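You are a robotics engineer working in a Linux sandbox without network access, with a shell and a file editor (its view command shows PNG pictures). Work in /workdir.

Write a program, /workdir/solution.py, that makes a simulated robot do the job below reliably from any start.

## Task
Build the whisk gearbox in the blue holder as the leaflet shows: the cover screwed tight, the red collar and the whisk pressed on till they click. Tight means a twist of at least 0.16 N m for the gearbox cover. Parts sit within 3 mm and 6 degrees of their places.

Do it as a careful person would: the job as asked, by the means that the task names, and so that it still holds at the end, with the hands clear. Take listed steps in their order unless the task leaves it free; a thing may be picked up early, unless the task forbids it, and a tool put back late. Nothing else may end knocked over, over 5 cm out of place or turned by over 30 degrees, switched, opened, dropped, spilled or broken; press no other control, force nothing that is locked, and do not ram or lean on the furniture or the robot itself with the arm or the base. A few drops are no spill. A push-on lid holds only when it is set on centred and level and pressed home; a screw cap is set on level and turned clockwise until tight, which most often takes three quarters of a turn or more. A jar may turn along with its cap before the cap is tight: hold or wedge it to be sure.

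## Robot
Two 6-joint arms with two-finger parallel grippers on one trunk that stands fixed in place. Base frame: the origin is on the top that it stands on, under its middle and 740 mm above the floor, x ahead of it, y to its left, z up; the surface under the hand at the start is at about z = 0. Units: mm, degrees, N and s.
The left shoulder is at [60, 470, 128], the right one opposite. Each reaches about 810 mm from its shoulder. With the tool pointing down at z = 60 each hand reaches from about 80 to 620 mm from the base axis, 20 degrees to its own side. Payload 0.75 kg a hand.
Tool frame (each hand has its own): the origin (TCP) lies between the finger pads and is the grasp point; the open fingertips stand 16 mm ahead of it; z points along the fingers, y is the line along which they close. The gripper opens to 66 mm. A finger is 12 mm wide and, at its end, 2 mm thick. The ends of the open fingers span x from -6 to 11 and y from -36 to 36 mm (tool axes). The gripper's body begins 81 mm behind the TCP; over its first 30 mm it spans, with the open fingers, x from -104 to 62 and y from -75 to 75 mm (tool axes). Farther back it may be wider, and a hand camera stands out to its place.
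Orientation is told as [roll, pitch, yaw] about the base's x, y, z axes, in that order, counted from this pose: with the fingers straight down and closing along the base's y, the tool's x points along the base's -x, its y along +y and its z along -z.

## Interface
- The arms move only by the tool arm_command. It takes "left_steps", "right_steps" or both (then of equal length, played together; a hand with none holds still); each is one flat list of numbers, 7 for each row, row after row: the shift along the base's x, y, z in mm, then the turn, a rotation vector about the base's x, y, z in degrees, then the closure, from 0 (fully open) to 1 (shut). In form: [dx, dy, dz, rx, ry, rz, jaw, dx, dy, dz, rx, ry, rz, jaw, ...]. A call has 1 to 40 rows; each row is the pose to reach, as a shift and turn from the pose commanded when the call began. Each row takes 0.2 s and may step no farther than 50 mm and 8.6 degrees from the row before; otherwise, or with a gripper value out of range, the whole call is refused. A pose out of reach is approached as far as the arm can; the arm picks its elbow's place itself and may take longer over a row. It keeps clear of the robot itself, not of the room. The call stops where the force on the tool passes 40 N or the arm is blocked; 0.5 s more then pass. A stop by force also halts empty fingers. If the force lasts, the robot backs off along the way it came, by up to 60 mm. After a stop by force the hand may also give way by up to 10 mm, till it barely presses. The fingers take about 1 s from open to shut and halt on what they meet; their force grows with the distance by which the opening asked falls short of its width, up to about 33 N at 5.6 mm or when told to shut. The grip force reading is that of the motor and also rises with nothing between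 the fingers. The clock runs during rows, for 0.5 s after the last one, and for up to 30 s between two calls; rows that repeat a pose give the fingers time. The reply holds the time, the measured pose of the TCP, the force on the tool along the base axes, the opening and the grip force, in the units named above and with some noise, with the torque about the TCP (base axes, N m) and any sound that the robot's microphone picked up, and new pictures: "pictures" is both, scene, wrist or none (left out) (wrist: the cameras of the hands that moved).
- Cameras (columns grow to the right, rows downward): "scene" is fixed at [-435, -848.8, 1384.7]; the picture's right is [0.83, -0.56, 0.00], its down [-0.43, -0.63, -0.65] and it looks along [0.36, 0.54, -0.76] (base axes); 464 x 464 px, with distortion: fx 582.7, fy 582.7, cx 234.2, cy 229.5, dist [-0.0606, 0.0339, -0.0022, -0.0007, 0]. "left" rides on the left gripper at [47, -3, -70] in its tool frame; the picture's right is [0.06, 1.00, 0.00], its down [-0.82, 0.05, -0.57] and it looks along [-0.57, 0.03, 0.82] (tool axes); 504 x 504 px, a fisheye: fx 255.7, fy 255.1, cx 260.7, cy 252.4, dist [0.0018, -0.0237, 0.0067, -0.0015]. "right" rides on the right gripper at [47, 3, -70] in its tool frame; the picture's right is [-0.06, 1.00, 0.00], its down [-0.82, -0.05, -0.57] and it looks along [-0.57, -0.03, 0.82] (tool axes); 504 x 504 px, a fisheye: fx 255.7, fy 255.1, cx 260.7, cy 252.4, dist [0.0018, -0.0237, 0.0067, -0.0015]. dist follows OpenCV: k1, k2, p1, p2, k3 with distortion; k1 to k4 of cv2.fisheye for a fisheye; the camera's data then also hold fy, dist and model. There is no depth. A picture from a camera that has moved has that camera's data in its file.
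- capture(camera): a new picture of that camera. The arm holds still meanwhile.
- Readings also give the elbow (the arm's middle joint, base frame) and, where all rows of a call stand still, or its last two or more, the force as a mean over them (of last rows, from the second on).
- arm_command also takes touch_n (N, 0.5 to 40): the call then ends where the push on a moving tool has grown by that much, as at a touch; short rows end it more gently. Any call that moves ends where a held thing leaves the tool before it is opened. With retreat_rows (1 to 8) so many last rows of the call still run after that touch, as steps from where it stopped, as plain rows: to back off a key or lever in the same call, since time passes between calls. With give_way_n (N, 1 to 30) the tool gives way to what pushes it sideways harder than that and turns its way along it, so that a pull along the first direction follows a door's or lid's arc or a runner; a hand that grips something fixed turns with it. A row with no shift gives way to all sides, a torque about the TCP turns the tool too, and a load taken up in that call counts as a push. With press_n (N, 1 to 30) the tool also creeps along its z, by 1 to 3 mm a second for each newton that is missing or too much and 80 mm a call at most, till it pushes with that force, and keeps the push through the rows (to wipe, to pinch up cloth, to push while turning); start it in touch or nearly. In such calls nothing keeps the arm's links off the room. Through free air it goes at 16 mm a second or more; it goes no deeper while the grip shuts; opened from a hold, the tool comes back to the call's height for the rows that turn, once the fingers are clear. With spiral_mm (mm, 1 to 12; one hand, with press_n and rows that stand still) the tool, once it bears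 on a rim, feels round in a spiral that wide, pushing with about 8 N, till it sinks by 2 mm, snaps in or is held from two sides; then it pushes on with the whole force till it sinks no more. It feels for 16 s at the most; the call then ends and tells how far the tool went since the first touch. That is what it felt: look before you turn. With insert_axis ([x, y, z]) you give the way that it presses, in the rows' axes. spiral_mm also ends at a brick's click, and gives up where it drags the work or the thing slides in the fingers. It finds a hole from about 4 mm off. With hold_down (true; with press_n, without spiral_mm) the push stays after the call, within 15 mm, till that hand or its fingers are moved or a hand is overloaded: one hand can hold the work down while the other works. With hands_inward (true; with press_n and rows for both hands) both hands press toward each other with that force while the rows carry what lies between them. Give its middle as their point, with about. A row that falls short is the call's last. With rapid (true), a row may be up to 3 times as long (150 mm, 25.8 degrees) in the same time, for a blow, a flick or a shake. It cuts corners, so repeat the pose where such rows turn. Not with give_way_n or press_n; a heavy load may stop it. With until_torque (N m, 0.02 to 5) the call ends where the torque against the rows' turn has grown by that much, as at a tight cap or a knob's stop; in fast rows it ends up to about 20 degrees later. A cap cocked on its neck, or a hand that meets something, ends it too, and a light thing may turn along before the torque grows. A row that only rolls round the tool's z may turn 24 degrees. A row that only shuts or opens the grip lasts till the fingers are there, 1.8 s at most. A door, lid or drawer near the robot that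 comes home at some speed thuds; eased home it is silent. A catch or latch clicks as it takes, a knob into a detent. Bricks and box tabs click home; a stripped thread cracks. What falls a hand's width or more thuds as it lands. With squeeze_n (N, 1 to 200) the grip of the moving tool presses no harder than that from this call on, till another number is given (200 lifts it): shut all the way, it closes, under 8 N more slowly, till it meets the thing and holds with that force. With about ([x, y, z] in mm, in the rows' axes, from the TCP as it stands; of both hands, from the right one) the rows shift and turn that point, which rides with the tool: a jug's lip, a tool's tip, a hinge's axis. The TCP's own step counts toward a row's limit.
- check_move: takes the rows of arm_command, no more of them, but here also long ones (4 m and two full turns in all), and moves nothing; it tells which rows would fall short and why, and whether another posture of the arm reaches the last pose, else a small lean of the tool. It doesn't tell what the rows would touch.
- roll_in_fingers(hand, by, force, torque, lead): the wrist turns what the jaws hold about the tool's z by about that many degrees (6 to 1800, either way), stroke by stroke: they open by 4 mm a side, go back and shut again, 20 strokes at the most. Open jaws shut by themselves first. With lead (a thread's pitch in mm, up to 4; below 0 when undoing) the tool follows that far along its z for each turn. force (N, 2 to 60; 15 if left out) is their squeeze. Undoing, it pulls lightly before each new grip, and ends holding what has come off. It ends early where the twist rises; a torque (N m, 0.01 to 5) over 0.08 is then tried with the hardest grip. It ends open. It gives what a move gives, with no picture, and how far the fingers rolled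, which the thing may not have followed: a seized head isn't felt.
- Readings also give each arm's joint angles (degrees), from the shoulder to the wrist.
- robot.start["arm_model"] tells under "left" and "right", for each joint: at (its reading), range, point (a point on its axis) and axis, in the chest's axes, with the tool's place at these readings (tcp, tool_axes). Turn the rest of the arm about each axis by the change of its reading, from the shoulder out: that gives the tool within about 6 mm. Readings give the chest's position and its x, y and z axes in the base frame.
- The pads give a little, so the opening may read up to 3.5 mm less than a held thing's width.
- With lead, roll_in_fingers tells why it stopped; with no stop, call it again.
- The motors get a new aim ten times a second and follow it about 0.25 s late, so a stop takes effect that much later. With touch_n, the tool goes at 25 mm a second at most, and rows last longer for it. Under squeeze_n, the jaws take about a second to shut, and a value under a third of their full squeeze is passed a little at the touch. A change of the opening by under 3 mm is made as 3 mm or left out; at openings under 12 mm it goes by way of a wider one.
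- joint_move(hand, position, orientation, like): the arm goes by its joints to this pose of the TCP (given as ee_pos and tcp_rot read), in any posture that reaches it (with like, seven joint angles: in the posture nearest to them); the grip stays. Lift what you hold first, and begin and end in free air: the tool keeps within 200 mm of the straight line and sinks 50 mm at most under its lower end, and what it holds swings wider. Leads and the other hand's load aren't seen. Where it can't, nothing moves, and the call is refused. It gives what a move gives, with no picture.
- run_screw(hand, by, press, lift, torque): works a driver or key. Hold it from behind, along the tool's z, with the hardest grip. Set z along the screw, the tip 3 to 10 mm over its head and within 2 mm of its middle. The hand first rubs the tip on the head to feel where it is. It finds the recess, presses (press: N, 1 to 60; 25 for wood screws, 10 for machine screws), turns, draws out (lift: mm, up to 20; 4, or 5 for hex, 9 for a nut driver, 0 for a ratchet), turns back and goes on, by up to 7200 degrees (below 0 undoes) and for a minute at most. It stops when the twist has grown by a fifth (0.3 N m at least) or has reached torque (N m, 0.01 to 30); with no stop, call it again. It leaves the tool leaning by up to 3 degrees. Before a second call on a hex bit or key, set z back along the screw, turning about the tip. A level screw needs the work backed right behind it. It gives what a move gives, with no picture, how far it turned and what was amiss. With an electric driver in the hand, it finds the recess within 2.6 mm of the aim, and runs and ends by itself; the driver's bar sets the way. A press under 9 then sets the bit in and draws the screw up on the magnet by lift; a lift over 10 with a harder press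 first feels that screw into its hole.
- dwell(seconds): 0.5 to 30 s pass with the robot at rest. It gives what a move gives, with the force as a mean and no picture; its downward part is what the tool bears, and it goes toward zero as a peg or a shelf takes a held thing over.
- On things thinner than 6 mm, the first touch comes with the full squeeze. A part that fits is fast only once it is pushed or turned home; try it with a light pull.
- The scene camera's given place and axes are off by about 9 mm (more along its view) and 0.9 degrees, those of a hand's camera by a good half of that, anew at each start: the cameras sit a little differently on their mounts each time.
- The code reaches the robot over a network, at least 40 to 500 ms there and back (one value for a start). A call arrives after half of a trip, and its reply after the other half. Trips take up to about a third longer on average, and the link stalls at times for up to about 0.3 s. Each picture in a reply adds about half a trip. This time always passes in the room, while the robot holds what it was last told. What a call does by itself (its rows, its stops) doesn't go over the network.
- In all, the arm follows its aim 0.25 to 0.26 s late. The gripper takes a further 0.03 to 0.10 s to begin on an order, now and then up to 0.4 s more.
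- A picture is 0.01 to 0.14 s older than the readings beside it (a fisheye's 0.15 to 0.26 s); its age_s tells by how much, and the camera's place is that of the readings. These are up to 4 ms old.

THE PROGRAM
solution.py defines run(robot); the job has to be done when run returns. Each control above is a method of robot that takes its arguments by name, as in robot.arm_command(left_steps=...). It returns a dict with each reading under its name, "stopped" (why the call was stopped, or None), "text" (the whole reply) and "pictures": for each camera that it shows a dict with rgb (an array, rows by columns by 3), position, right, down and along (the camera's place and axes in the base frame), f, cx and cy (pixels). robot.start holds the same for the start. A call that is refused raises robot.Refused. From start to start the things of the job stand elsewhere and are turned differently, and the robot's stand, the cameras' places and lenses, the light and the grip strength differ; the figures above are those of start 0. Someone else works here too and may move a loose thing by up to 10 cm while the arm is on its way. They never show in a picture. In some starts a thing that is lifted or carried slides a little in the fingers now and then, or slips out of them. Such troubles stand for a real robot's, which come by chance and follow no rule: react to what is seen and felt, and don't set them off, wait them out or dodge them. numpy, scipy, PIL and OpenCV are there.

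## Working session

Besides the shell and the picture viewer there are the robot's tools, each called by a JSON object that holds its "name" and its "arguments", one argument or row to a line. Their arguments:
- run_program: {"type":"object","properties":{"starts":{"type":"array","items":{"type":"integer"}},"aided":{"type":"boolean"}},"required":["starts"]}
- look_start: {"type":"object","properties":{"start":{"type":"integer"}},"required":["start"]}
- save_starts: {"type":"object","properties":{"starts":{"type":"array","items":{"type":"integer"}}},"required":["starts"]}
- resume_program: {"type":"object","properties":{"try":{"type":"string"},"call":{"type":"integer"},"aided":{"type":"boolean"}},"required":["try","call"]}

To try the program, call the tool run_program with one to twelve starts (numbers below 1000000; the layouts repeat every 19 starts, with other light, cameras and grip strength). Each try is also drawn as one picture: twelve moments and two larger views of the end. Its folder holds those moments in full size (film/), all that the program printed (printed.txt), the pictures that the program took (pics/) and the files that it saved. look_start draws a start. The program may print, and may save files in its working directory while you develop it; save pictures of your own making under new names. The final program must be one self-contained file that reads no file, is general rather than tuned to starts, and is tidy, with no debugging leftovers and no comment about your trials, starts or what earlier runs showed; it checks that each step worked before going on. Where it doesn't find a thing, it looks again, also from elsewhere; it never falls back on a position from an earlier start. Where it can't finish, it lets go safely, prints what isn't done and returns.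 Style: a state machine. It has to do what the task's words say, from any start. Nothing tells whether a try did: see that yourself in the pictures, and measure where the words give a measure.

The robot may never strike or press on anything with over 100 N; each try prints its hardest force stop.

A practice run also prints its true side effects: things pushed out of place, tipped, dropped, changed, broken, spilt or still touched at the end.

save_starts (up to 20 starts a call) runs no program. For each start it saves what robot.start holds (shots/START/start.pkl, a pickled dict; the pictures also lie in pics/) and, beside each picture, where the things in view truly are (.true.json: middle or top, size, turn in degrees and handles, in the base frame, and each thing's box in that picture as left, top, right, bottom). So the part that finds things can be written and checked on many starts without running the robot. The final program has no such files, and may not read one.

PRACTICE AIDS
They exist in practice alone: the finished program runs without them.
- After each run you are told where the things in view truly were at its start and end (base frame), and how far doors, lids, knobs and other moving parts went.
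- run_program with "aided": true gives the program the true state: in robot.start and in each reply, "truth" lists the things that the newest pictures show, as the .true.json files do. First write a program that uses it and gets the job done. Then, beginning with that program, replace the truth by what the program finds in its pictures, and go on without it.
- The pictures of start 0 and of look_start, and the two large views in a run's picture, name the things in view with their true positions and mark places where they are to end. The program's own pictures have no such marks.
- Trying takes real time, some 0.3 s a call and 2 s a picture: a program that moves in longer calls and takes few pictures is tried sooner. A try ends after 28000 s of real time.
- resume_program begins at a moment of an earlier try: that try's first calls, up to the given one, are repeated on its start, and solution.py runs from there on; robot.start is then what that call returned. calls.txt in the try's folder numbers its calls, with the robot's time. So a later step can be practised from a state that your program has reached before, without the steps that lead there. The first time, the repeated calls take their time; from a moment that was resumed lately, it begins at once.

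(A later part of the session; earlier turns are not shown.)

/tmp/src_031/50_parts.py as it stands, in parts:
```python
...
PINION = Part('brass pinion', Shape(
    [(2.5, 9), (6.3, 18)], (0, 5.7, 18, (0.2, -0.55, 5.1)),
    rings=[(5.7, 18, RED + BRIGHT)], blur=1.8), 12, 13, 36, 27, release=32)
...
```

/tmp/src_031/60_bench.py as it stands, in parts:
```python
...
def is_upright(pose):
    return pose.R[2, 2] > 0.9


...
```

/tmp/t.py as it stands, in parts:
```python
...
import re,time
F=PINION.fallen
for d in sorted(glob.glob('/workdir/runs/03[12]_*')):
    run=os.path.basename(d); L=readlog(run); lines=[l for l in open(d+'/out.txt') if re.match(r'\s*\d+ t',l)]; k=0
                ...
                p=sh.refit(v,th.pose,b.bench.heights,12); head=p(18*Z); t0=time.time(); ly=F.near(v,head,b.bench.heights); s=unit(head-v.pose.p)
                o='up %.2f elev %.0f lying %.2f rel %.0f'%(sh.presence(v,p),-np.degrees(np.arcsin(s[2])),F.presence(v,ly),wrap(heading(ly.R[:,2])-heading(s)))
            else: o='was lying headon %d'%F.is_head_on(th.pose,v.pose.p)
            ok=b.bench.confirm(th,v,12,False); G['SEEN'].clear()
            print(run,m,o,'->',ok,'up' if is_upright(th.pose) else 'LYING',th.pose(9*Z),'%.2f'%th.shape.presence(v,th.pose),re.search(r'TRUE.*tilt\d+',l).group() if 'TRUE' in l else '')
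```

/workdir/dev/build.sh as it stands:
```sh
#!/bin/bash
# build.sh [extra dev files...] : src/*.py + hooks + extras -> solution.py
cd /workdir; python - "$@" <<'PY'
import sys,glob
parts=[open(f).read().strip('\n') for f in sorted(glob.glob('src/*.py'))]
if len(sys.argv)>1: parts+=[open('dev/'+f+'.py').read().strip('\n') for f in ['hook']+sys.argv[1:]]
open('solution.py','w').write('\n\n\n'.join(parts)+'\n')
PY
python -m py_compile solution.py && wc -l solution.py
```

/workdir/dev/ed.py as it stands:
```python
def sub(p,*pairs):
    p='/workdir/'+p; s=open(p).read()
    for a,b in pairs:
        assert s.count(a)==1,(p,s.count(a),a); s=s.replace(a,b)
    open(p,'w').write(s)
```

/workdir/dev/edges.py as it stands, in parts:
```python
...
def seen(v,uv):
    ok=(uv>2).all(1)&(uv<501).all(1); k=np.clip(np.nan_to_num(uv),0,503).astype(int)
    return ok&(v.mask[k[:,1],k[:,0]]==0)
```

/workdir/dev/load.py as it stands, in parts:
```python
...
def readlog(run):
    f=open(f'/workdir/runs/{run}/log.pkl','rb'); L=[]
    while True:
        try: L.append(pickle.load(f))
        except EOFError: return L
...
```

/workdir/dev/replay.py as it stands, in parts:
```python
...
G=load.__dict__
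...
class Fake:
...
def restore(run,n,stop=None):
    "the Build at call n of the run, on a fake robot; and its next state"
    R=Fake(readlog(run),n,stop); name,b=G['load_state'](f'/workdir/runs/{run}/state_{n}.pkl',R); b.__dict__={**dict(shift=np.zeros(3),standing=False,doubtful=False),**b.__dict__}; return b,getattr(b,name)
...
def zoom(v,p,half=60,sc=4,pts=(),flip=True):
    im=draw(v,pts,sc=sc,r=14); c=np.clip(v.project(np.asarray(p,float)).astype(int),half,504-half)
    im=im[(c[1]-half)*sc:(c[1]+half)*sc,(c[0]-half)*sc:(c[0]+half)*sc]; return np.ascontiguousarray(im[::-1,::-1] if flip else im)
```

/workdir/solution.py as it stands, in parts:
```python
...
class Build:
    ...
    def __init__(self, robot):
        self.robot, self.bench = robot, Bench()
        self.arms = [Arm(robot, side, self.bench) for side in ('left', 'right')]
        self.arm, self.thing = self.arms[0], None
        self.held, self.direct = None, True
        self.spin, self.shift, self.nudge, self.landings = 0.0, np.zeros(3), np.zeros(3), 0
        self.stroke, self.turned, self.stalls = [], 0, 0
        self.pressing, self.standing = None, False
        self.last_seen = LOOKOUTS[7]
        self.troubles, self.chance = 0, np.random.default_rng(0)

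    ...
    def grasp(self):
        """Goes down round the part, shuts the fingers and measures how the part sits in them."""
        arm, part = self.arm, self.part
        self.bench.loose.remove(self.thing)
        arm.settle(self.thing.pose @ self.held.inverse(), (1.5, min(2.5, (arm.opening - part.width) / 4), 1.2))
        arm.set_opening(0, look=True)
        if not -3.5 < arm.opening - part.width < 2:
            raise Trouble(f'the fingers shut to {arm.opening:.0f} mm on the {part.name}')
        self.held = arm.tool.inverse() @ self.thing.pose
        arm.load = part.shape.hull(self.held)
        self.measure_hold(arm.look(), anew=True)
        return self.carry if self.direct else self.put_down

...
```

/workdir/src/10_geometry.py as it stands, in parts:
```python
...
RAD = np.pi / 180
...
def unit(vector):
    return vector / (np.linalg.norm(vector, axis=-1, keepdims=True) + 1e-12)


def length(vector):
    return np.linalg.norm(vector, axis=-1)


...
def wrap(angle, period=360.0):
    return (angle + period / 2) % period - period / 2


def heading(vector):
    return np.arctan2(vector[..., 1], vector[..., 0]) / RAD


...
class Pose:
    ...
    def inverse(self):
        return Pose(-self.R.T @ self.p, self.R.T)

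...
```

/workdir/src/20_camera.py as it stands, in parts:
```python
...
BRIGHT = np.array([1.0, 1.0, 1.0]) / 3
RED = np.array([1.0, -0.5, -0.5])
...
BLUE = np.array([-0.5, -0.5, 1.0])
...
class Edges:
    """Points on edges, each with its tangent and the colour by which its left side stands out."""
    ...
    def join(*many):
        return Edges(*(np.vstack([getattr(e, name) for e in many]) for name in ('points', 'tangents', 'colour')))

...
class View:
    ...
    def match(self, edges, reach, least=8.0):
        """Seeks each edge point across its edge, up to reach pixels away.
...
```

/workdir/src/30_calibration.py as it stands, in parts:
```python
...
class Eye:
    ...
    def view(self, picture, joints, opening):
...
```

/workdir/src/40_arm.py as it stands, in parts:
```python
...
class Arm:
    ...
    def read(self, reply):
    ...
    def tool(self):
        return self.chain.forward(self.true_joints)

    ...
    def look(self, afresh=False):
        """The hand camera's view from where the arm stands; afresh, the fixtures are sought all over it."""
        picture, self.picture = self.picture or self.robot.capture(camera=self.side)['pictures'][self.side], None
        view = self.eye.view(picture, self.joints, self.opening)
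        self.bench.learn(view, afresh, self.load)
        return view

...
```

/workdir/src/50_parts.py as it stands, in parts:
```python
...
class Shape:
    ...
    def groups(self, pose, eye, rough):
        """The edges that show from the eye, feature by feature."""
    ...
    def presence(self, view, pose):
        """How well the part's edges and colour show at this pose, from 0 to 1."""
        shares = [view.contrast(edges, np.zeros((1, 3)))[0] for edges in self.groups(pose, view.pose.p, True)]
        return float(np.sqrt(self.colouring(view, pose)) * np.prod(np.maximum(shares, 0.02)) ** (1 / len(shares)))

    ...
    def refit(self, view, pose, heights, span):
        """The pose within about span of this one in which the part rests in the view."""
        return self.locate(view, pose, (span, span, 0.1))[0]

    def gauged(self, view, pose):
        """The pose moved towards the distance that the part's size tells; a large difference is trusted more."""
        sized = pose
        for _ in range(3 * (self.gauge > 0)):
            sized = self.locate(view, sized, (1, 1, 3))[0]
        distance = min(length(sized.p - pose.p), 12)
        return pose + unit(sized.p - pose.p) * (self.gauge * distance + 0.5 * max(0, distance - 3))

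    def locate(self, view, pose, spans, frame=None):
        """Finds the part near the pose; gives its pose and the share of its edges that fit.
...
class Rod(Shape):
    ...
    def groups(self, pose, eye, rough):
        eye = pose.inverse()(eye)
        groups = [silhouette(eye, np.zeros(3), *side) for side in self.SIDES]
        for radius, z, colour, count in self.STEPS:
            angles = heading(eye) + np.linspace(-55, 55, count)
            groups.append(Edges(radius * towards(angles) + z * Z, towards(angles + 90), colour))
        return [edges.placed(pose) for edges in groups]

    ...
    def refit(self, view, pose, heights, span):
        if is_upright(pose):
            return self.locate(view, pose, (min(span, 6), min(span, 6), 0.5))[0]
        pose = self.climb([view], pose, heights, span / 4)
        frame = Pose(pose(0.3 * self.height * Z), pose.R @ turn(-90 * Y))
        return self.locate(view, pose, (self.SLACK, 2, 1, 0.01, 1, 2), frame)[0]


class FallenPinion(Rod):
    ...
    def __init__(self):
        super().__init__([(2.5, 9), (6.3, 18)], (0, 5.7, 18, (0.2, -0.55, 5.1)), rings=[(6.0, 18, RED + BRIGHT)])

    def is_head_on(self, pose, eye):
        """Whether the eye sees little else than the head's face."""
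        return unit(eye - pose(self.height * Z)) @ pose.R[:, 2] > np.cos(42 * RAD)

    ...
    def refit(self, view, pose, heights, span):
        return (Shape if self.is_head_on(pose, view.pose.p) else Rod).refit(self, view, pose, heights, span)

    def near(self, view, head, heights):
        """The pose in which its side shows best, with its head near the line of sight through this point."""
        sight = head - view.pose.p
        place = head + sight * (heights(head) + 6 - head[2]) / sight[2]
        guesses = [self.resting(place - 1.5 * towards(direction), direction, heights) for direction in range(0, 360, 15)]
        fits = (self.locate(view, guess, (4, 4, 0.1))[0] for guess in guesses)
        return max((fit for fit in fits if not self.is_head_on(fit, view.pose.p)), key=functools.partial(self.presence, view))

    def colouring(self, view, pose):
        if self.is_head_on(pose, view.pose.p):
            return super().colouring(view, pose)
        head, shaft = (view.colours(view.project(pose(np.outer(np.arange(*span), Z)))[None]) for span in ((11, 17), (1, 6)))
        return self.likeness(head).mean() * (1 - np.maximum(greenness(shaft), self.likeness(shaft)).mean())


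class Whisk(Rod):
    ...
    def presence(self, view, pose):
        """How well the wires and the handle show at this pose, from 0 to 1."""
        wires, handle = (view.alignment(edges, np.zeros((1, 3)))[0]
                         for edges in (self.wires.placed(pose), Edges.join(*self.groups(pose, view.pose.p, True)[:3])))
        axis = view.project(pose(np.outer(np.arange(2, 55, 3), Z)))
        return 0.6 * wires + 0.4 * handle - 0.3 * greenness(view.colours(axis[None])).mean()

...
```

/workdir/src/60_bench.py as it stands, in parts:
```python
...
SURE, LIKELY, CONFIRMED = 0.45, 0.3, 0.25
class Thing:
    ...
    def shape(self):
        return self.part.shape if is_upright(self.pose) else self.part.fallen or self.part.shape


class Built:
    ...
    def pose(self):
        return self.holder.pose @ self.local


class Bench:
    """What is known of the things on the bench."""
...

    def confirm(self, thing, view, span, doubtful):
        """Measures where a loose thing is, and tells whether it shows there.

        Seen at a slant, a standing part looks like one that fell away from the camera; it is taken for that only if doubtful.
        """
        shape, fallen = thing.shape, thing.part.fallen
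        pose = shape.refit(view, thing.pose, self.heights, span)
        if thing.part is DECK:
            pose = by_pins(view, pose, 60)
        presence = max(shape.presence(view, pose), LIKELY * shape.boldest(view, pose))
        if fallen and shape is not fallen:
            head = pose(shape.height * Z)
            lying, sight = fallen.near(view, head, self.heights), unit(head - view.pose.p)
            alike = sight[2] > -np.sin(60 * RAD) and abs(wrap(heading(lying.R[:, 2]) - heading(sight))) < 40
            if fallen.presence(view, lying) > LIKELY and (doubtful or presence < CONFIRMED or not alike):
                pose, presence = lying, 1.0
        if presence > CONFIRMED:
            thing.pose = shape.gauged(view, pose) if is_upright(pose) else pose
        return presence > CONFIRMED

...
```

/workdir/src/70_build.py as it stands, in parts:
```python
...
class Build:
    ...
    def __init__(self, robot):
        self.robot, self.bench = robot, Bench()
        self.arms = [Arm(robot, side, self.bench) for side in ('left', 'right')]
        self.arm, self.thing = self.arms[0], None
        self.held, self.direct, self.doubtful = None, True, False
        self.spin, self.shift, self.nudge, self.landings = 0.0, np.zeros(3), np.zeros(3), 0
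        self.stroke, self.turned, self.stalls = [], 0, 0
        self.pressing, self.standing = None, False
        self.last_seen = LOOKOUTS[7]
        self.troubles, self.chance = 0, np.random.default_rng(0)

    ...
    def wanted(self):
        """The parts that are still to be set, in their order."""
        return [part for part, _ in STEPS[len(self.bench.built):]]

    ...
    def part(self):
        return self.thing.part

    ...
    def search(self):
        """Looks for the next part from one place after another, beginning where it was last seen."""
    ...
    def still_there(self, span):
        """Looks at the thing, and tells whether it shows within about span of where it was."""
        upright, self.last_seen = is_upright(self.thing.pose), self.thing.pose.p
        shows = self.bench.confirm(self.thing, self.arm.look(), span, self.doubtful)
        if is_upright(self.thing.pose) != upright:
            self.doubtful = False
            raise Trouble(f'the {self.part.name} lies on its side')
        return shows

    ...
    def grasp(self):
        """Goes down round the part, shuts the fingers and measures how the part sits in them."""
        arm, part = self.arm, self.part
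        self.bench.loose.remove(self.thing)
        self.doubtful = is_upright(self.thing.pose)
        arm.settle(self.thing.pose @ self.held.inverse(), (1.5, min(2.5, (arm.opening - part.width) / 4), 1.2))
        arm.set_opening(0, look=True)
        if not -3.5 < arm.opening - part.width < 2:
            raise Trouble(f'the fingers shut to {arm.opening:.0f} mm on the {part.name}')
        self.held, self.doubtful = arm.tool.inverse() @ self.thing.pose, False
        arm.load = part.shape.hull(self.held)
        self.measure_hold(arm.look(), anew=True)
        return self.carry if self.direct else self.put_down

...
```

```bash
cd /workdir/dev; python - <<'E'
from ed import sub
sub('src/50_parts.py',
("sized = self.locate(view, sized, (1, 1, 3))[0]","sized = self.locate(view, sized, (1, 1, 3), sized)[0]"),
("rings=[(6.0, 18, RED + BRIGHT)])","rings=[(6.0, 18, RED + BRIGHT)], blur=1.8, gauge=0.5)"),
("""        return (Shape if self.is_head_on(pose, view.pose.p) else Rod).refit(self, view, pose, heights, span)
""","""        if self.is_head_on(pose, view.pose.p):
            return self.gauged(view, self.locate(view, pose, (span, span, 0.1), pose)[0])
        return super().refit(view, pose, heights, span)
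"""))
s=open('/tmp/t.py').read()
s=s.replace("o='up %.2f elev","ff=sh.locate(v,sh.locate(v,sh.locate(v,p,(1,1,3))[0],(1,1,3))[0],(1,1,3))[1]; o='fit %.2f '%ff+'up %.2f elev")
s=s.replace("G['SEEN'].clear()","G['SEEN'].clear()\n            if (run,m) in SHOW: ims.append(zoom(v,th.pose(12*Z),35,6,Edges.join(*th.shape.groups(th.pose,v.pose.p,True)).points))")
s=s.replace("F=PINION.fallen","F=PINION.fallen; ims=[]; SHOW={('032_start10',k) for k in (29,35,41,45)}|{('032_start14',31),('032_start7',24)}")
s=s.replace("'/workdir/runs/03[12]_*')","'/workdir/runs/032_*')+['/workdir/runs/031_start11']")
s+="cv2.imwrite('/workdir/v/a.png',np.vstack([np.hstack(ims[k:k+3]) for k in (0,3)])[...,::-1])\n"
open('/tmp/t.py','w').write(s)
E
python /tmp/t.py | cut -c4-125
```

```text
_start11 23 fit 0.12 up 0.03 elev 75 lying 0.01 rel 62 -> False up [103.  -10.7   9. ] 0.01 TRUE[84, -61, 6] z-2 tilt90
_start11 27 fit 0.33 up 0.68 elev 69 lying 0.60 rel 96 -> True LYING [ 76.6 -62.    6.3] 0.60 TRUE[84, -61, 6] z-2 tilt90
_start11 34 fit 0.62 up 0.68 elev 72 lying 0.39 rel 100 -> True LYING [ 76.5 -62.2   6.3] 0.39 TRUE[84, -61, 6] z-2 tilt90
_start11 38 fit 0.48 up 0.61 elev 70 lying 0.64 rel 101 -> True LYING [ 76.5 -62.2   6.3] 0.64 TRUE[84, -61, 6] z-2 tilt90
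_start11 45 fit 0.35 up 0.53 elev 72 lying 0.51 rel 98 -> True LYING [ 75.7 -61.7   6.3] 0.51 TRUE[82, -60, 6] z-1 tilt90
_start11 49 fit 0.38 up 0.62 elev 70 lying 0.55 rel 99 -> True LYING [ 74.9 -61.6   6.3] 0.55 TRUE[82, -60, 6] z-1 tilt90
_start11 56 fit 0.46 up 0.47 elev 71 lying 0.40 rel 94 -> True LYING [ 75.9 -61.8   6.3] 0.40 TRUE[83, -60, 6] z-1 tilt90
_start10 24 fit 0.29 up 0.13 elev 29 lying 0.03 rel -113 -> False up [446.6 162.    9. ] 0.03 TRUE[461, 227, 6] z-2 tilt90
_start10 29 fit 0.44 up 0.73 elev 74 lying 0.31 rel -151 -> True LYING [459.2 229.7   6.3] 0.31 TRUE[461, 227, 6] z-2 tilt
_start10 30 fit 0.38 up 0.54 elev 76 lying 0.62 rel -161 -> True LYING [459.2 229.3   6.3] 0.62 TRUE[461, 227, 6] z-2 tilt
_start10 35 was lying headon 1 -> True LYING [461.4 235.1   3.6] 0.28 TRUE[461, 227, 6] z-2 tilt90
_start10 41 fit 0.40 up 0.45 elev 75 lying 0.32 rel -167 -> True LYING [460.8 229.7   6.3] 0.32 TRUE[461, 227, 6] z-2 tilt
_start10 45 was lying headon 1 -> True LYING [460.7 230.8   2.8] 0.34 TRUE[461, 227, 6] z-2 tilt90
_start10 51 fit 0.40 up 0.48 elev 74 lying 0.33 rel -163 -> True LYING [461.5 229.5   6.3] 0.33 TRUE[461, 227, 6] z-2 tilt
_start11 42 fit 1.00 up 0.87 elev 70 lying 0.11 rel 10 -> True up [101.6  -6.8   9.3] 0.87 TRUE[108, -7, 9] z0 tilt0
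_start11 43 fit 1.00 up 0.80 elev 75 lying 0.10 rel -56 -> True up [101.6  -6.8   9.4] 0.80 TRUE[108, -7, 9] z0 tilt0
_start12 24 fit 1.00 up 0.88 elev 73 lying 0.14 rel 23 -> True up [419.9 266.5  14.1] 0.88 TRUE[425, 264, 9] z0 tilt0
_start12 25 fit 1.00 up 0.85 elev 74 lying 0.11 rel 30 -> True up [419.8 266.9  13.4] 0.86 TRUE[425, 264, 9] z0 tilt0
_start12 52 fit 0.27 up 0.33 elev 27 lying 0.07 rel 101 -> True up [ 252.3 -123.7   13.9] 0.33 TRUE[240, 58, 42] z34 tilt9
_start12 53 fit 0.38 up 0.32 elev 25 lying 0.08 rel 57 -> True up [ 251.4 -125.8   13.7] 0.31 TRUE[240, 58, 42] z34 tilt90
_start12 78 fit 0.77 up 0.26 elev 69 lying 0.06 rel -12 -> True up [221.9 239.3  21.5] 0.33 TRUE[240, 58, 42] z34 tilt90
_start12 85 fit 0.25 up 0.30 elev 28 lying 0.08 rel -123 -> True up [ 240.6 -118.6   14.1] 0.30 TRUE[240, 58, 42] z34 tilt
_start12 86 fit 0.19 up 0.32 elev 25 lying 0.08 rel 117 -> True up [ 246.7 -122.4   14.4] 0.30 TRUE[240, 58, 42] z34 tilt9
_start13 24 fit 1.00 up 0.72 elev 70 lying 0.07 rel 68 -> True up [444.6 -14.9   9.8] 0.72 TRUE[444, -14, 9] z0 tilt0
_start13 25 fit 1.00 up 0.65 elev 74 lying 0.05 rel -8 -> True up [444.5 -14.8  10.2] 0.65 TRUE[444, -14, 9] z0 tilt0
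_start14 30 fit 0.85 up 0.67 elev 72 lying 0.21 rel 104 -> True up [173.9  12.6  14.5] 0.67 TRUE[179, 13, 15] z6 tilt0
_start14 31 fit 0.81 up 0.67 elev 75 lying 0.31 rel 107 -> True LYING [168.1   9.8  12.3] 0.31 TRUE[179, 13, 15] z6 tilt0
_start14 37 fit 0.83 up 0.67 elev 73 lying 0.22 rel 104 -> True up [174.3  12.4  14.2] 0.68 TRUE[179, 13, 15] z6 tilt0
_start14 38 fit 0.77 up 0.67 elev 76 lying 0.26 rel 106 -> True up [174.4  12.2  13.4] 0.68 TRUE[179, 13, 15] z6 tilt0
_start15 22 fit 1.00 up 0.91 elev 45 lying 0.22 rel 0 -> True up [139.3 -38.6   8.8] 0.91 TRUE[143, -38, 9] z0 tilt0
_start15 23 fit 0.98 up 0.83 elev 40 lying 0.11 rel 30 -> True up [139.  -38.4   8.2] 0.83 TRUE[143, -38, 9] z0 tilt0
_start15 36 fit 1.00 up 0.68 elev 71 lying 0.03 rel 64 -> True up [388.   -3.    6.4] 0.68 TRUE[394, -2, 9] z0 tilt0
_start15 37 fit 1.00 up 0.65 elev 75 lying 0.03 rel 21 -> True up [388.   -3.7   6.2] 0.65 TRUE[394, -2, 9] z0 tilt0
_start15 48 fit 1.00 up 0.67 elev 72 lying 0.04 rel 66 -> True up [388.1  -3.6   7.2] 0.67 TRUE[394, -2, 9] z0 tilt0
_start15 49 fit 1.00 up 0.68 elev 76 lying 0.05 rel 80 -> True up [387.7  -4.6   5.2] 0.68 TRUE[394, -2, 9] z0 tilt0
_start15 59 fit 1.00 up 0.81 elev 70 lying 0.08 rel 176 -> True up [391.5  -2.1   8.7] 0.81 TRUE[394, -2, 9] z0 tilt0
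_start17 24 fit 1.00 up 0.80 elev 75 lying 0.11 rel 31 -> True up [ -4.1 229.8   9.1] 0.80 TRUE[-4, 233, 9] z0 tilt0
_start17 25 fit 1.00 up 0.77 elev 77 lying 0.10 rel 33 -> True up [ -3.7 229.9   9.2] 0.77 TRUE[-4, 233, 9] z0 tilt0
_start2 22 fit 1.00 up 0.90 elev 69 lying 0.13 rel -5 -> True up [ 160.4 -148.1    9.7] 0.90 TRUE[162, -147, 9] z0 tilt0
_start2 23 fit 0.98 up 0.88 elev 72 lying 0.08 rel -10 -> True up [ 160.3 -147.9    9.5] 0.88 TRUE[162, -147, 9] z0 tilt0
_start4 35 fit 0.79 up 0.68 elev 76 lying 0.28 rel -105 -> True up [222.6 -60.2   4.6] 0.73 TRUE[225, -57, 9] z0 tilt0
_start4 36 fit 0.79 up 0.70 elev 75 lying 0.24 rel -108 -> True up [222.5 -60.2   4.9] 0.76 TRUE[225, -57, 9] z0 tilt0
_start4 51 fit 0.83 up 0.75 elev 59 lying 0.10 rel 125 -> True up [221.9 -60.    8.6] 0.75 TRUE[225, -57, 9] z0 tilt0
_start4 52 fit 0.83 up 0.78 elev 56 lying 0.08 rel 125 -> True up [221.8 -60.    8.6] 0.79 TRUE[225, -57, 9] z0 tilt0
_start4 63 fit 1.00 up 0.80 elev 69 lying 0.08 rel -40 -> True up [ 179.  -105.2    8.9] 0.80 TRUE[182, -103, 9] z0 tilt0
_start4 64 fit 1.00 up 0.74 elev 73 lying 0.08 rel -55 -> True up [ 179.5 -105.1    9.1] 0.74 TRUE[182, -103, 9] z0 tilt0
_start6 24 fit 1.00 up 0.90 elev 71 lying 0.11 rel 69 -> True up [372.3 264.8  10.8] 0.90 TRUE[377, 267, 9] z0 tilt0
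_start6 25 fit 1.00 up 0.89 elev 73 lying 0.09 rel 94 -> True up [372.3 264.9   9.7] 0.89 TRUE[377, 267, 9] z0 tilt0
_start7 24 fit 0.88 up 0.73 elev 72 lying 0.26 rel -149 -> True up [290.8  61.1   7.9] 0.74 TRUE[298, 62, 9] z0 tilt0
_start7 25 fit 0.85 up 0.69 elev 75 lying 0.25 rel -144 -> True up [291.   61.2   7.8] 0.72 TRUE[298, 62, 9] z0 tilt0
_start8 22 fit 1.00 up 0.90 elev 68 lying 0.10 rel 25 -> True up [123.1 -83.7   8.6] 0.90 TRUE[123, -81, 9] z0 tilt0
_start8 23 fit 1.00 up 0.89 elev 71 lying 0.08 rel -19 -> True up [123.6 -83.9   9. ] 0.89 TRUE[123, -81, 9] z0 tilt0
```

View /workdir/v/a.png

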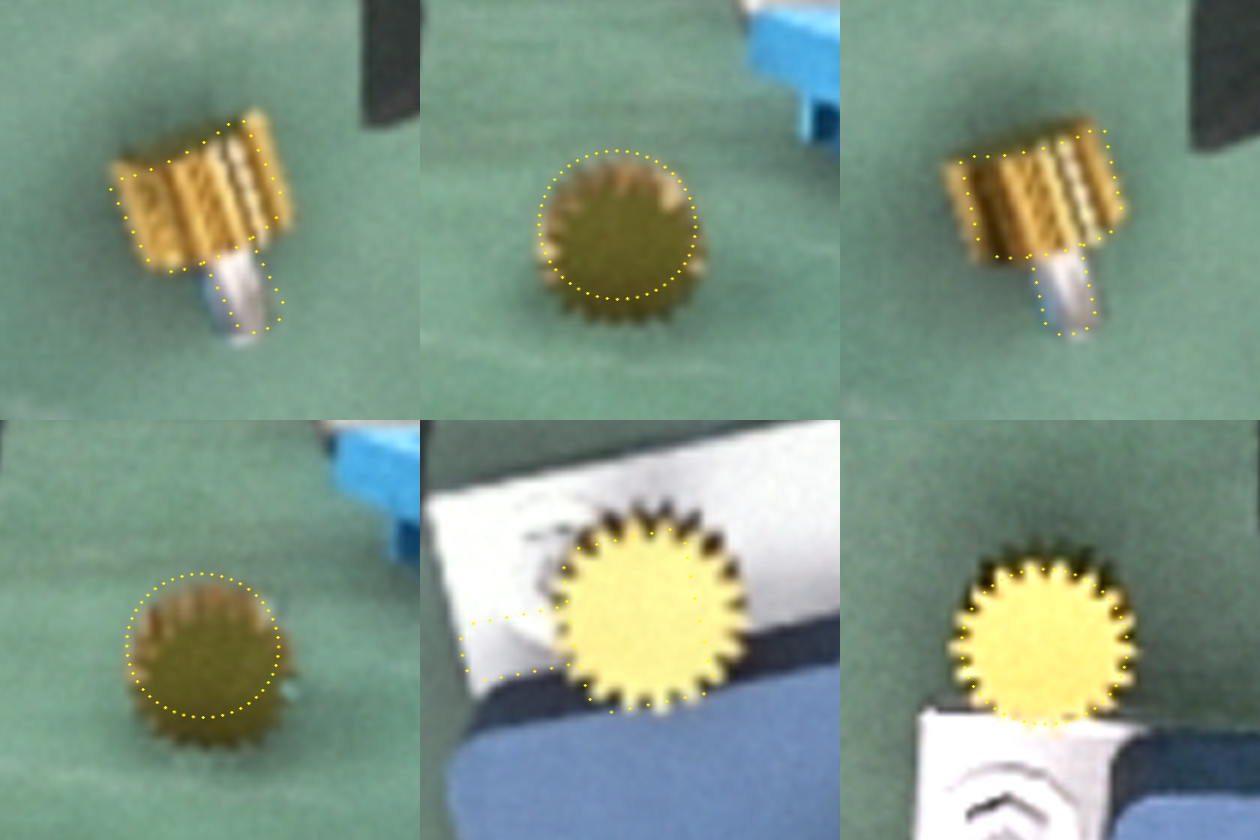

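```bash
cd /workdir/dev; python - <<'E'
from ed import sub
sub('src/50_parts.py',
("""    def gauged(self, view, pose):
        \"\"\"The pose moved towards the distance that the part's size tells; a large difference is trusted more.\"\"\"
        sized = pose
        for _ in range(3 * (self.gauge > 0)):
            sized = self.locate(view, sized, (1, 1, 3), sized)[0]
        distance = min(length(sized.p - pose.p), 12)
        return pose + unit(sized.p - pose.p) * (self.gauge * distance + 0.5 * max(0, distance - 3))
""","""    def sized(self, view, pose):
        \"\"\"The pose at the distance that the part's size tells, and the share of its edges that fit there.\"\"\"
        for _ in range(3):
            pose, fit = self.locate(view, pose, (1, 1, 3), pose)
        return pose, fit

    def gauged(self, view, pose):
        \"\"\"The pose moved towards the distance that the part's size tells; a large difference is trusted more.\"\"\"
        shift = self.sized(view, pose)[0].p - pose.p if self.gauge else np.zeros(3)
        distance = min(length(shift), 12)
        return pose + unit(shift) * (self.gauge * distance + 0.5 * max(0, distance - 3))
"""),
("(0, 5.7, 18, (0.2, -0.55, 5.1)), rings=[(6.0, 18, RED + BRIGHT)], blur","(0, 5.7, 18, (0.15, -0.66, 4.9)), rings=[(6.2, 18, -BLUE)], blur"))
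sub('src/60_bench.py',
("""    def confirm(self, thing, view, span, doubtful):
        \"\"\"Measures where a loose thing is, and tells whether it shows there.

        Seen at a slant, a standing part looks like one that fell away from the camera; it is taken for that only if doubtful.
        \"\"\"
""","""    def confirm(self, thing, view, span):
        \"\"\"Measures where a loose thing is and whether it has fallen over, and tells whether it shows there.\"\"\"
"""),
("""        if fallen and shape is not fallen:
            head = pose(shape.height * Z)
            lying, sight = fallen.near(view, head, self.heights), unit(head - view.pose.p)
            alike = sight[2] > -np.sin(60 * RAD) and abs(wrap(heading(lying.R[:, 2]) - heading(sight))) < 40
            if fallen.presence(view, lying) > LIKELY and (doubtful or presence < CONFIRMED or not alike):
""","""        if fallen and shape is not fallen and shape.sized(view, pose)[1] < 0.7:
            lying = fallen.near(view, pose(shape.height * Z), self.heights)
            if fallen.presence(view, lying) > CONFIRMED:
"""))
sub('src/70_build.py',
("self.held, self.direct, self.doubtful = None, True, False","self.held, self.direct = None, True"),
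("span, self.doubtful)\n        if is_upright(self.thing.pose) != upright:\n            self.doubtful = False\n","span)\n        if is_upright(self.thing.pose) != upright:\n"),
("        self.doubtful = is_upright(self.thing.pose)\n",""),
("        self.held, self.doubtful = arm.tool.inverse() @ self.thing.pose, False\n","        self.held = arm.tool.inverse() @ self.thing.pose\n"))
E
sed -i 's/confirm(th,v,12,False)/confirm(th,v,12)/' /tmp/t.py; python /tmp/t.py | cut -c4-125 | grep -v "True up.*tilt0"
cat > /tmp/t3.py <<'E'
import sys; sys.path.insert(0,'/workdir/dev')
from replay import *
import re
# scores of searches
_s=Bench.sightings
def s(self,part,views):
    f=_s(self,part,views); 
    if f: print('    ',part.name,[(round(a,2),t.pose.p.round().astype(int).tolist()) for a,t in sorted(f,key=lambda x:-x[0])[:2]])
    return f
Bench.sightings=s
for d in sorted(glob.glob('/workdir/runs/032_*')):
    run=os.path.basename(d); lines=[l for l in open(d+'/out.txt') if re.match(r'\s*\d+ t',l)][:300]; k=0
    for a,l,c in zip(lines,lines[1:],lines[2:]):
        if ' search ' in l and k<2:
            k+=1; n,m=int(a.split()[0]),int(l.split()[0]); b,st=restore(run,n); L=b.robot.L; r=L[m][2]
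            print(run,n,m,b.wanted[0].name,re.search(r'TRUE.*tilt\d+',c).group() if 'TRUE' in c else '')
            arm=[x for x in b.arms if x.side in r['pictures']][0]; arm.read(r); v=arm.look(afresh=True); s(b.bench,b.wanted[0],[v])
E
python /tmp/t3.py
```

```text
_start11 23 fit 0.12 up 0.03 elev 75 lying 0.01 rel 62 -> False up [103.  -10.7   9. ] 0.01 TRUE[84, -61, 6] z-2 tilt90
_start11 27 fit 0.33 up 0.68 elev 69 lying 0.57 rel 96 -> True LYING [ 76.6 -62.    6.3] 0.57 TRUE[84, -61, 6] z-2 tilt90
_start11 34 fit 0.62 up 0.68 elev 72 lying 0.35 rel 100 -> True LYING [ 76.5 -62.2   6.3] 0.35 TRUE[84, -61, 6] z-2 tilt90
_start11 38 fit 0.48 up 0.61 elev 70 lying 0.58 rel 101 -> True LYING [ 76.5 -62.2   6.3] 0.58 TRUE[84, -61, 6] z-2 tilt90
_start11 45 fit 0.35 up 0.53 elev 72 lying 0.44 rel 98 -> True LYING [ 75.7 -61.7   6.3] 0.44 TRUE[82, -60, 6] z-1 tilt90
_start11 49 fit 0.38 up 0.62 elev 70 lying 0.47 rel 99 -> True LYING [ 74.9 -61.6   6.3] 0.47 TRUE[82, -60, 6] z-1 tilt90
_start11 56 fit 0.46 up 0.47 elev 71 lying 0.39 rel 94 -> True LYING [ 75.9 -61.8   6.3] 0.39 TRUE[83, -60, 6] z-1 tilt90
_start10 24 fit 0.29 up 0.13 elev 29 lying 0.02 rel -113 -> False up [446.6 162.    9. ] 0.03 TRUE[461, 227, 6] z-2 tilt90
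_start10 29 fit 0.44 up 0.73 elev 74 lying 0.31 rel -151 -> True LYING [459.2 229.7   6.3] 0.31 TRUE[461, 227, 6] z-2 tilt
_start10 30 fit 0.38 up 0.54 elev 76 lying 0.66 rel -161 -> True LYING [459.2 229.3   6.3] 0.66 TRUE[461, 227, 6] z-2 tilt
_start10 35 was lying headon 1 -> True LYING [461.4 236.6   2.7] 0.73 TRUE[461, 227, 6] z-2 tilt90
_start10 41 fit 0.40 up 0.45 elev 75 lying 0.34 rel -167 -> True LYING [460.8 229.7   6.3] 0.34 TRUE[461, 227, 6] z-2 tilt
_start10 45 was lying headon 1 -> True LYING [461.4 235.9   2.8] 0.71 TRUE[461, 227, 6] z-2 tilt90
_start10 51 fit 0.40 up 0.48 elev 74 lying 0.34 rel -163 -> True LYING [461.5 229.5   6.3] 0.34 TRUE[461, 227, 6] z-2 tilt
_start12 52 fit 0.27 up 0.33 elev 27 lying 0.06 rel 101 -> True up [ 252.3 -123.7   13.9] 0.33 TRUE[240, 58, 42] z34 tilt9
_start12 53 fit 0.38 up 0.32 elev 25 lying 0.08 rel 57 -> True up [ 251.4 -125.8   13.7] 0.31 TRUE[240, 58, 42] z34 tilt90
_start12 78 fit 0.77 up 0.26 elev 69 lying 0.05 rel -12 -> True up [221.9 239.3  21.5] 0.33 TRUE[240, 58, 42] z34 tilt90
_start12 85 fit 0.25 up 0.30 elev 28 lying 0.07 rel -123 -> True up [ 240.6 -118.6   14.1] 0.30 TRUE[240, 58, 42] z34 tilt
_start12 86 fit 0.19 up 0.32 elev 25 lying 0.08 rel 117 -> True up [ 246.7 -122.4   14.4] 0.30 TRUE[240, 58, 42] z34 tilt9
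032_start10 25 27 brass pinion TRUE[461, 227, 6] z-2 tilt90
     brass pinion [(np.float64(0.84), [454, 234, 0]), (np.float64(0.84), [454, 233, 0])]
032_start10 37 39 brass pinion TRUE[461, 227, 6] z-2 tilt90
     brass pinion [(np.float64(0.67), [457, 234, 0]), (np.float64(0.67), [457, 234, 0])]
032_start11 120 122 pin deck TRUE[289, -195, 17] z4 tilt0
     pin deck [(np.float64(0.75), [288, -195, 4]), (np.float64(0.31), [331, 22, 18])]
032_start11 232 244 brass bush TRUE[440, 282, 7] z0 tilt90
     brass bush [(np.float64(0.11), [434, 278, 0]), (np.float64(0.11), [434, 281, 0])]
032_start12 36 50 brass pinion TRUE[240, 58, 42] z34 tilt90
     brass pinion [(np.float64(0.18), [213, 128, 0]), (np.float64(0.13), [240, 33, 20])]
032_start12 57 71 brass pinion TRUE[240, 58, 42] z34 tilt90
     brass pinion [(np.float64(0.9), [248, 108, 6]), (np.float64(0.81), [250, 107, 6])]
032_start13 150 152 black planet gear TRUE[156, 274, 9] z4 tilt0
     black planet gear [(np.float64(0.97), [158, 274, 4]), (np.float64(0.97), [158, 274, 4])]
032_start13 304 306 wire whisk TRUE[425, -173, 15] z-23 tilt81
     wire whisk [(np.float64(0.33), [272, -98, 5]), (np.float64(0.28), [307, -110, 26])]
032_start14 33 35 brass pinion TRUE[179, 13, 15] z6 tilt0
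     brass pinion [(np.float64(0.98), [174, 13, 6]), (np.float64(0.98), [174, 13, 6])]
032_start14 199 201 spindle gear TRUE[242, -273, 24] z4 tilt0
     spindle gear [(np.float64(0.84), [238, -275, 4]), (np.float64(0.42), [181, -204, 4])]
032_start15 44 46 brass pinion TRUE[394, -2, 9] z0 tilt0
     brass pinion [(np.float64(0.81), [390, -3, 0]), (np.float64(0.81), [390, -3, 0])]
032_start15 53 55 brass pinion TRUE[394, -2, 9] z0 tilt0
     brass pinion [(np.float64(0.8), [390, -4, 0]), (np.float64(0.8), [390, -4, 0])]
032_start2 151 153 black planet gear TRUE[223, 236, 9] z4 tilt0
     black planet gear [(np.float64(0.97), [221, 234, 4]), (np.float64(0.97), [221, 234, 4])]
032_start4 45 47 brass pinion TRUE[225, -57, 9] z0 tilt0
     brass pinion [(np.float64(0.87), [222, -60, 0]), (np.float64(0.87), [222, -60, 0])]
032_start4 125 127 yellow bell gear TRUE[201, -206, 17] z4 tilt0
     yellow bell gear [(np.float64(0.94), [198, -209, 4]), (np.float64(0.14), [255, 44, 18])]
032_start7 65 67 white planet gear TRUE[283, 208, 9] z4 tilt0
     white planet gear [(np.float64(0.97), [278, 205, 4]), (np.float64(0.01), [383, 63, 18])]
032_start8 267 269 gearbox cover TRUE[181, -204, 60] z26 tilt0
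     gearbox cover [(np.float64(0.67), [185, -186, 0]), (np.float64(0.24), [185, -217, 0])]
032_start8 272 276 gearbox cover TRUE[181, -204, 60] z26 tilt0
     gearbox cover [(np.float64(0.57), [191, -200, 0]), (np.float64(0.2), [473, -6, 0])]
```

```bash
cd /workdir/dev; cat > smoke.py <<'E'
"smoke.py RUN : runs every saved state of a run once with the present code, to catch exceptions"
import sys; sys.path.insert(0,'/workdir/dev')
from replay import *
import traceback,time
run=sys.argv[1]; L=readlog(run); seen={}
for n in sorted(int(f.split('_')[-1][:-4]) for f in glob.glob(f'/workdir/runs/{run}/state_*.pkl')):
    R=Fake(L,n); name,b=G['load_state'](f'/workdir/runs/{run}/state_{n}.pkl',R); b.__dict__={**dict(shift=np.zeros(3),standing=False),**b.__dict__}
    key=(name,b.thing and b.part.name)
    if key in seen or name=='survey': continue
    seen[key]=1; t0=time.time()
    try:
        with contextlib.redirect_stdout(io.StringIO()): getattr(b,name)()
    except (Done,Trouble) as e:
        if isinstance(e,Trouble): print(n,key,'trouble',e)
    except Exception: print(n,key); traceback.print_exc()
    if time.time()-t0>3: print(n,key,'slow',round(time.time()-t0,1))
print('ok',len(seen))
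E
python smoke.py 032_start14 & python smoke.py 032_start6 > /tmp/s6.txt 2>&1; wait; cat /tmp/s6.txt; ./build.sh trace y1
```

```text
26 ('approach', None) slow 3.7
336 ('carry', 'wire whisk') trouble the arm falls short
ok 95
20 ('approach', None) slow 4.2
101 ('put_down', 'yellow bell gear') trouble the arm falls short
331 ('carry', 'wire whisk') trouble the arm falls short
ok 89
2108 solution.py
```

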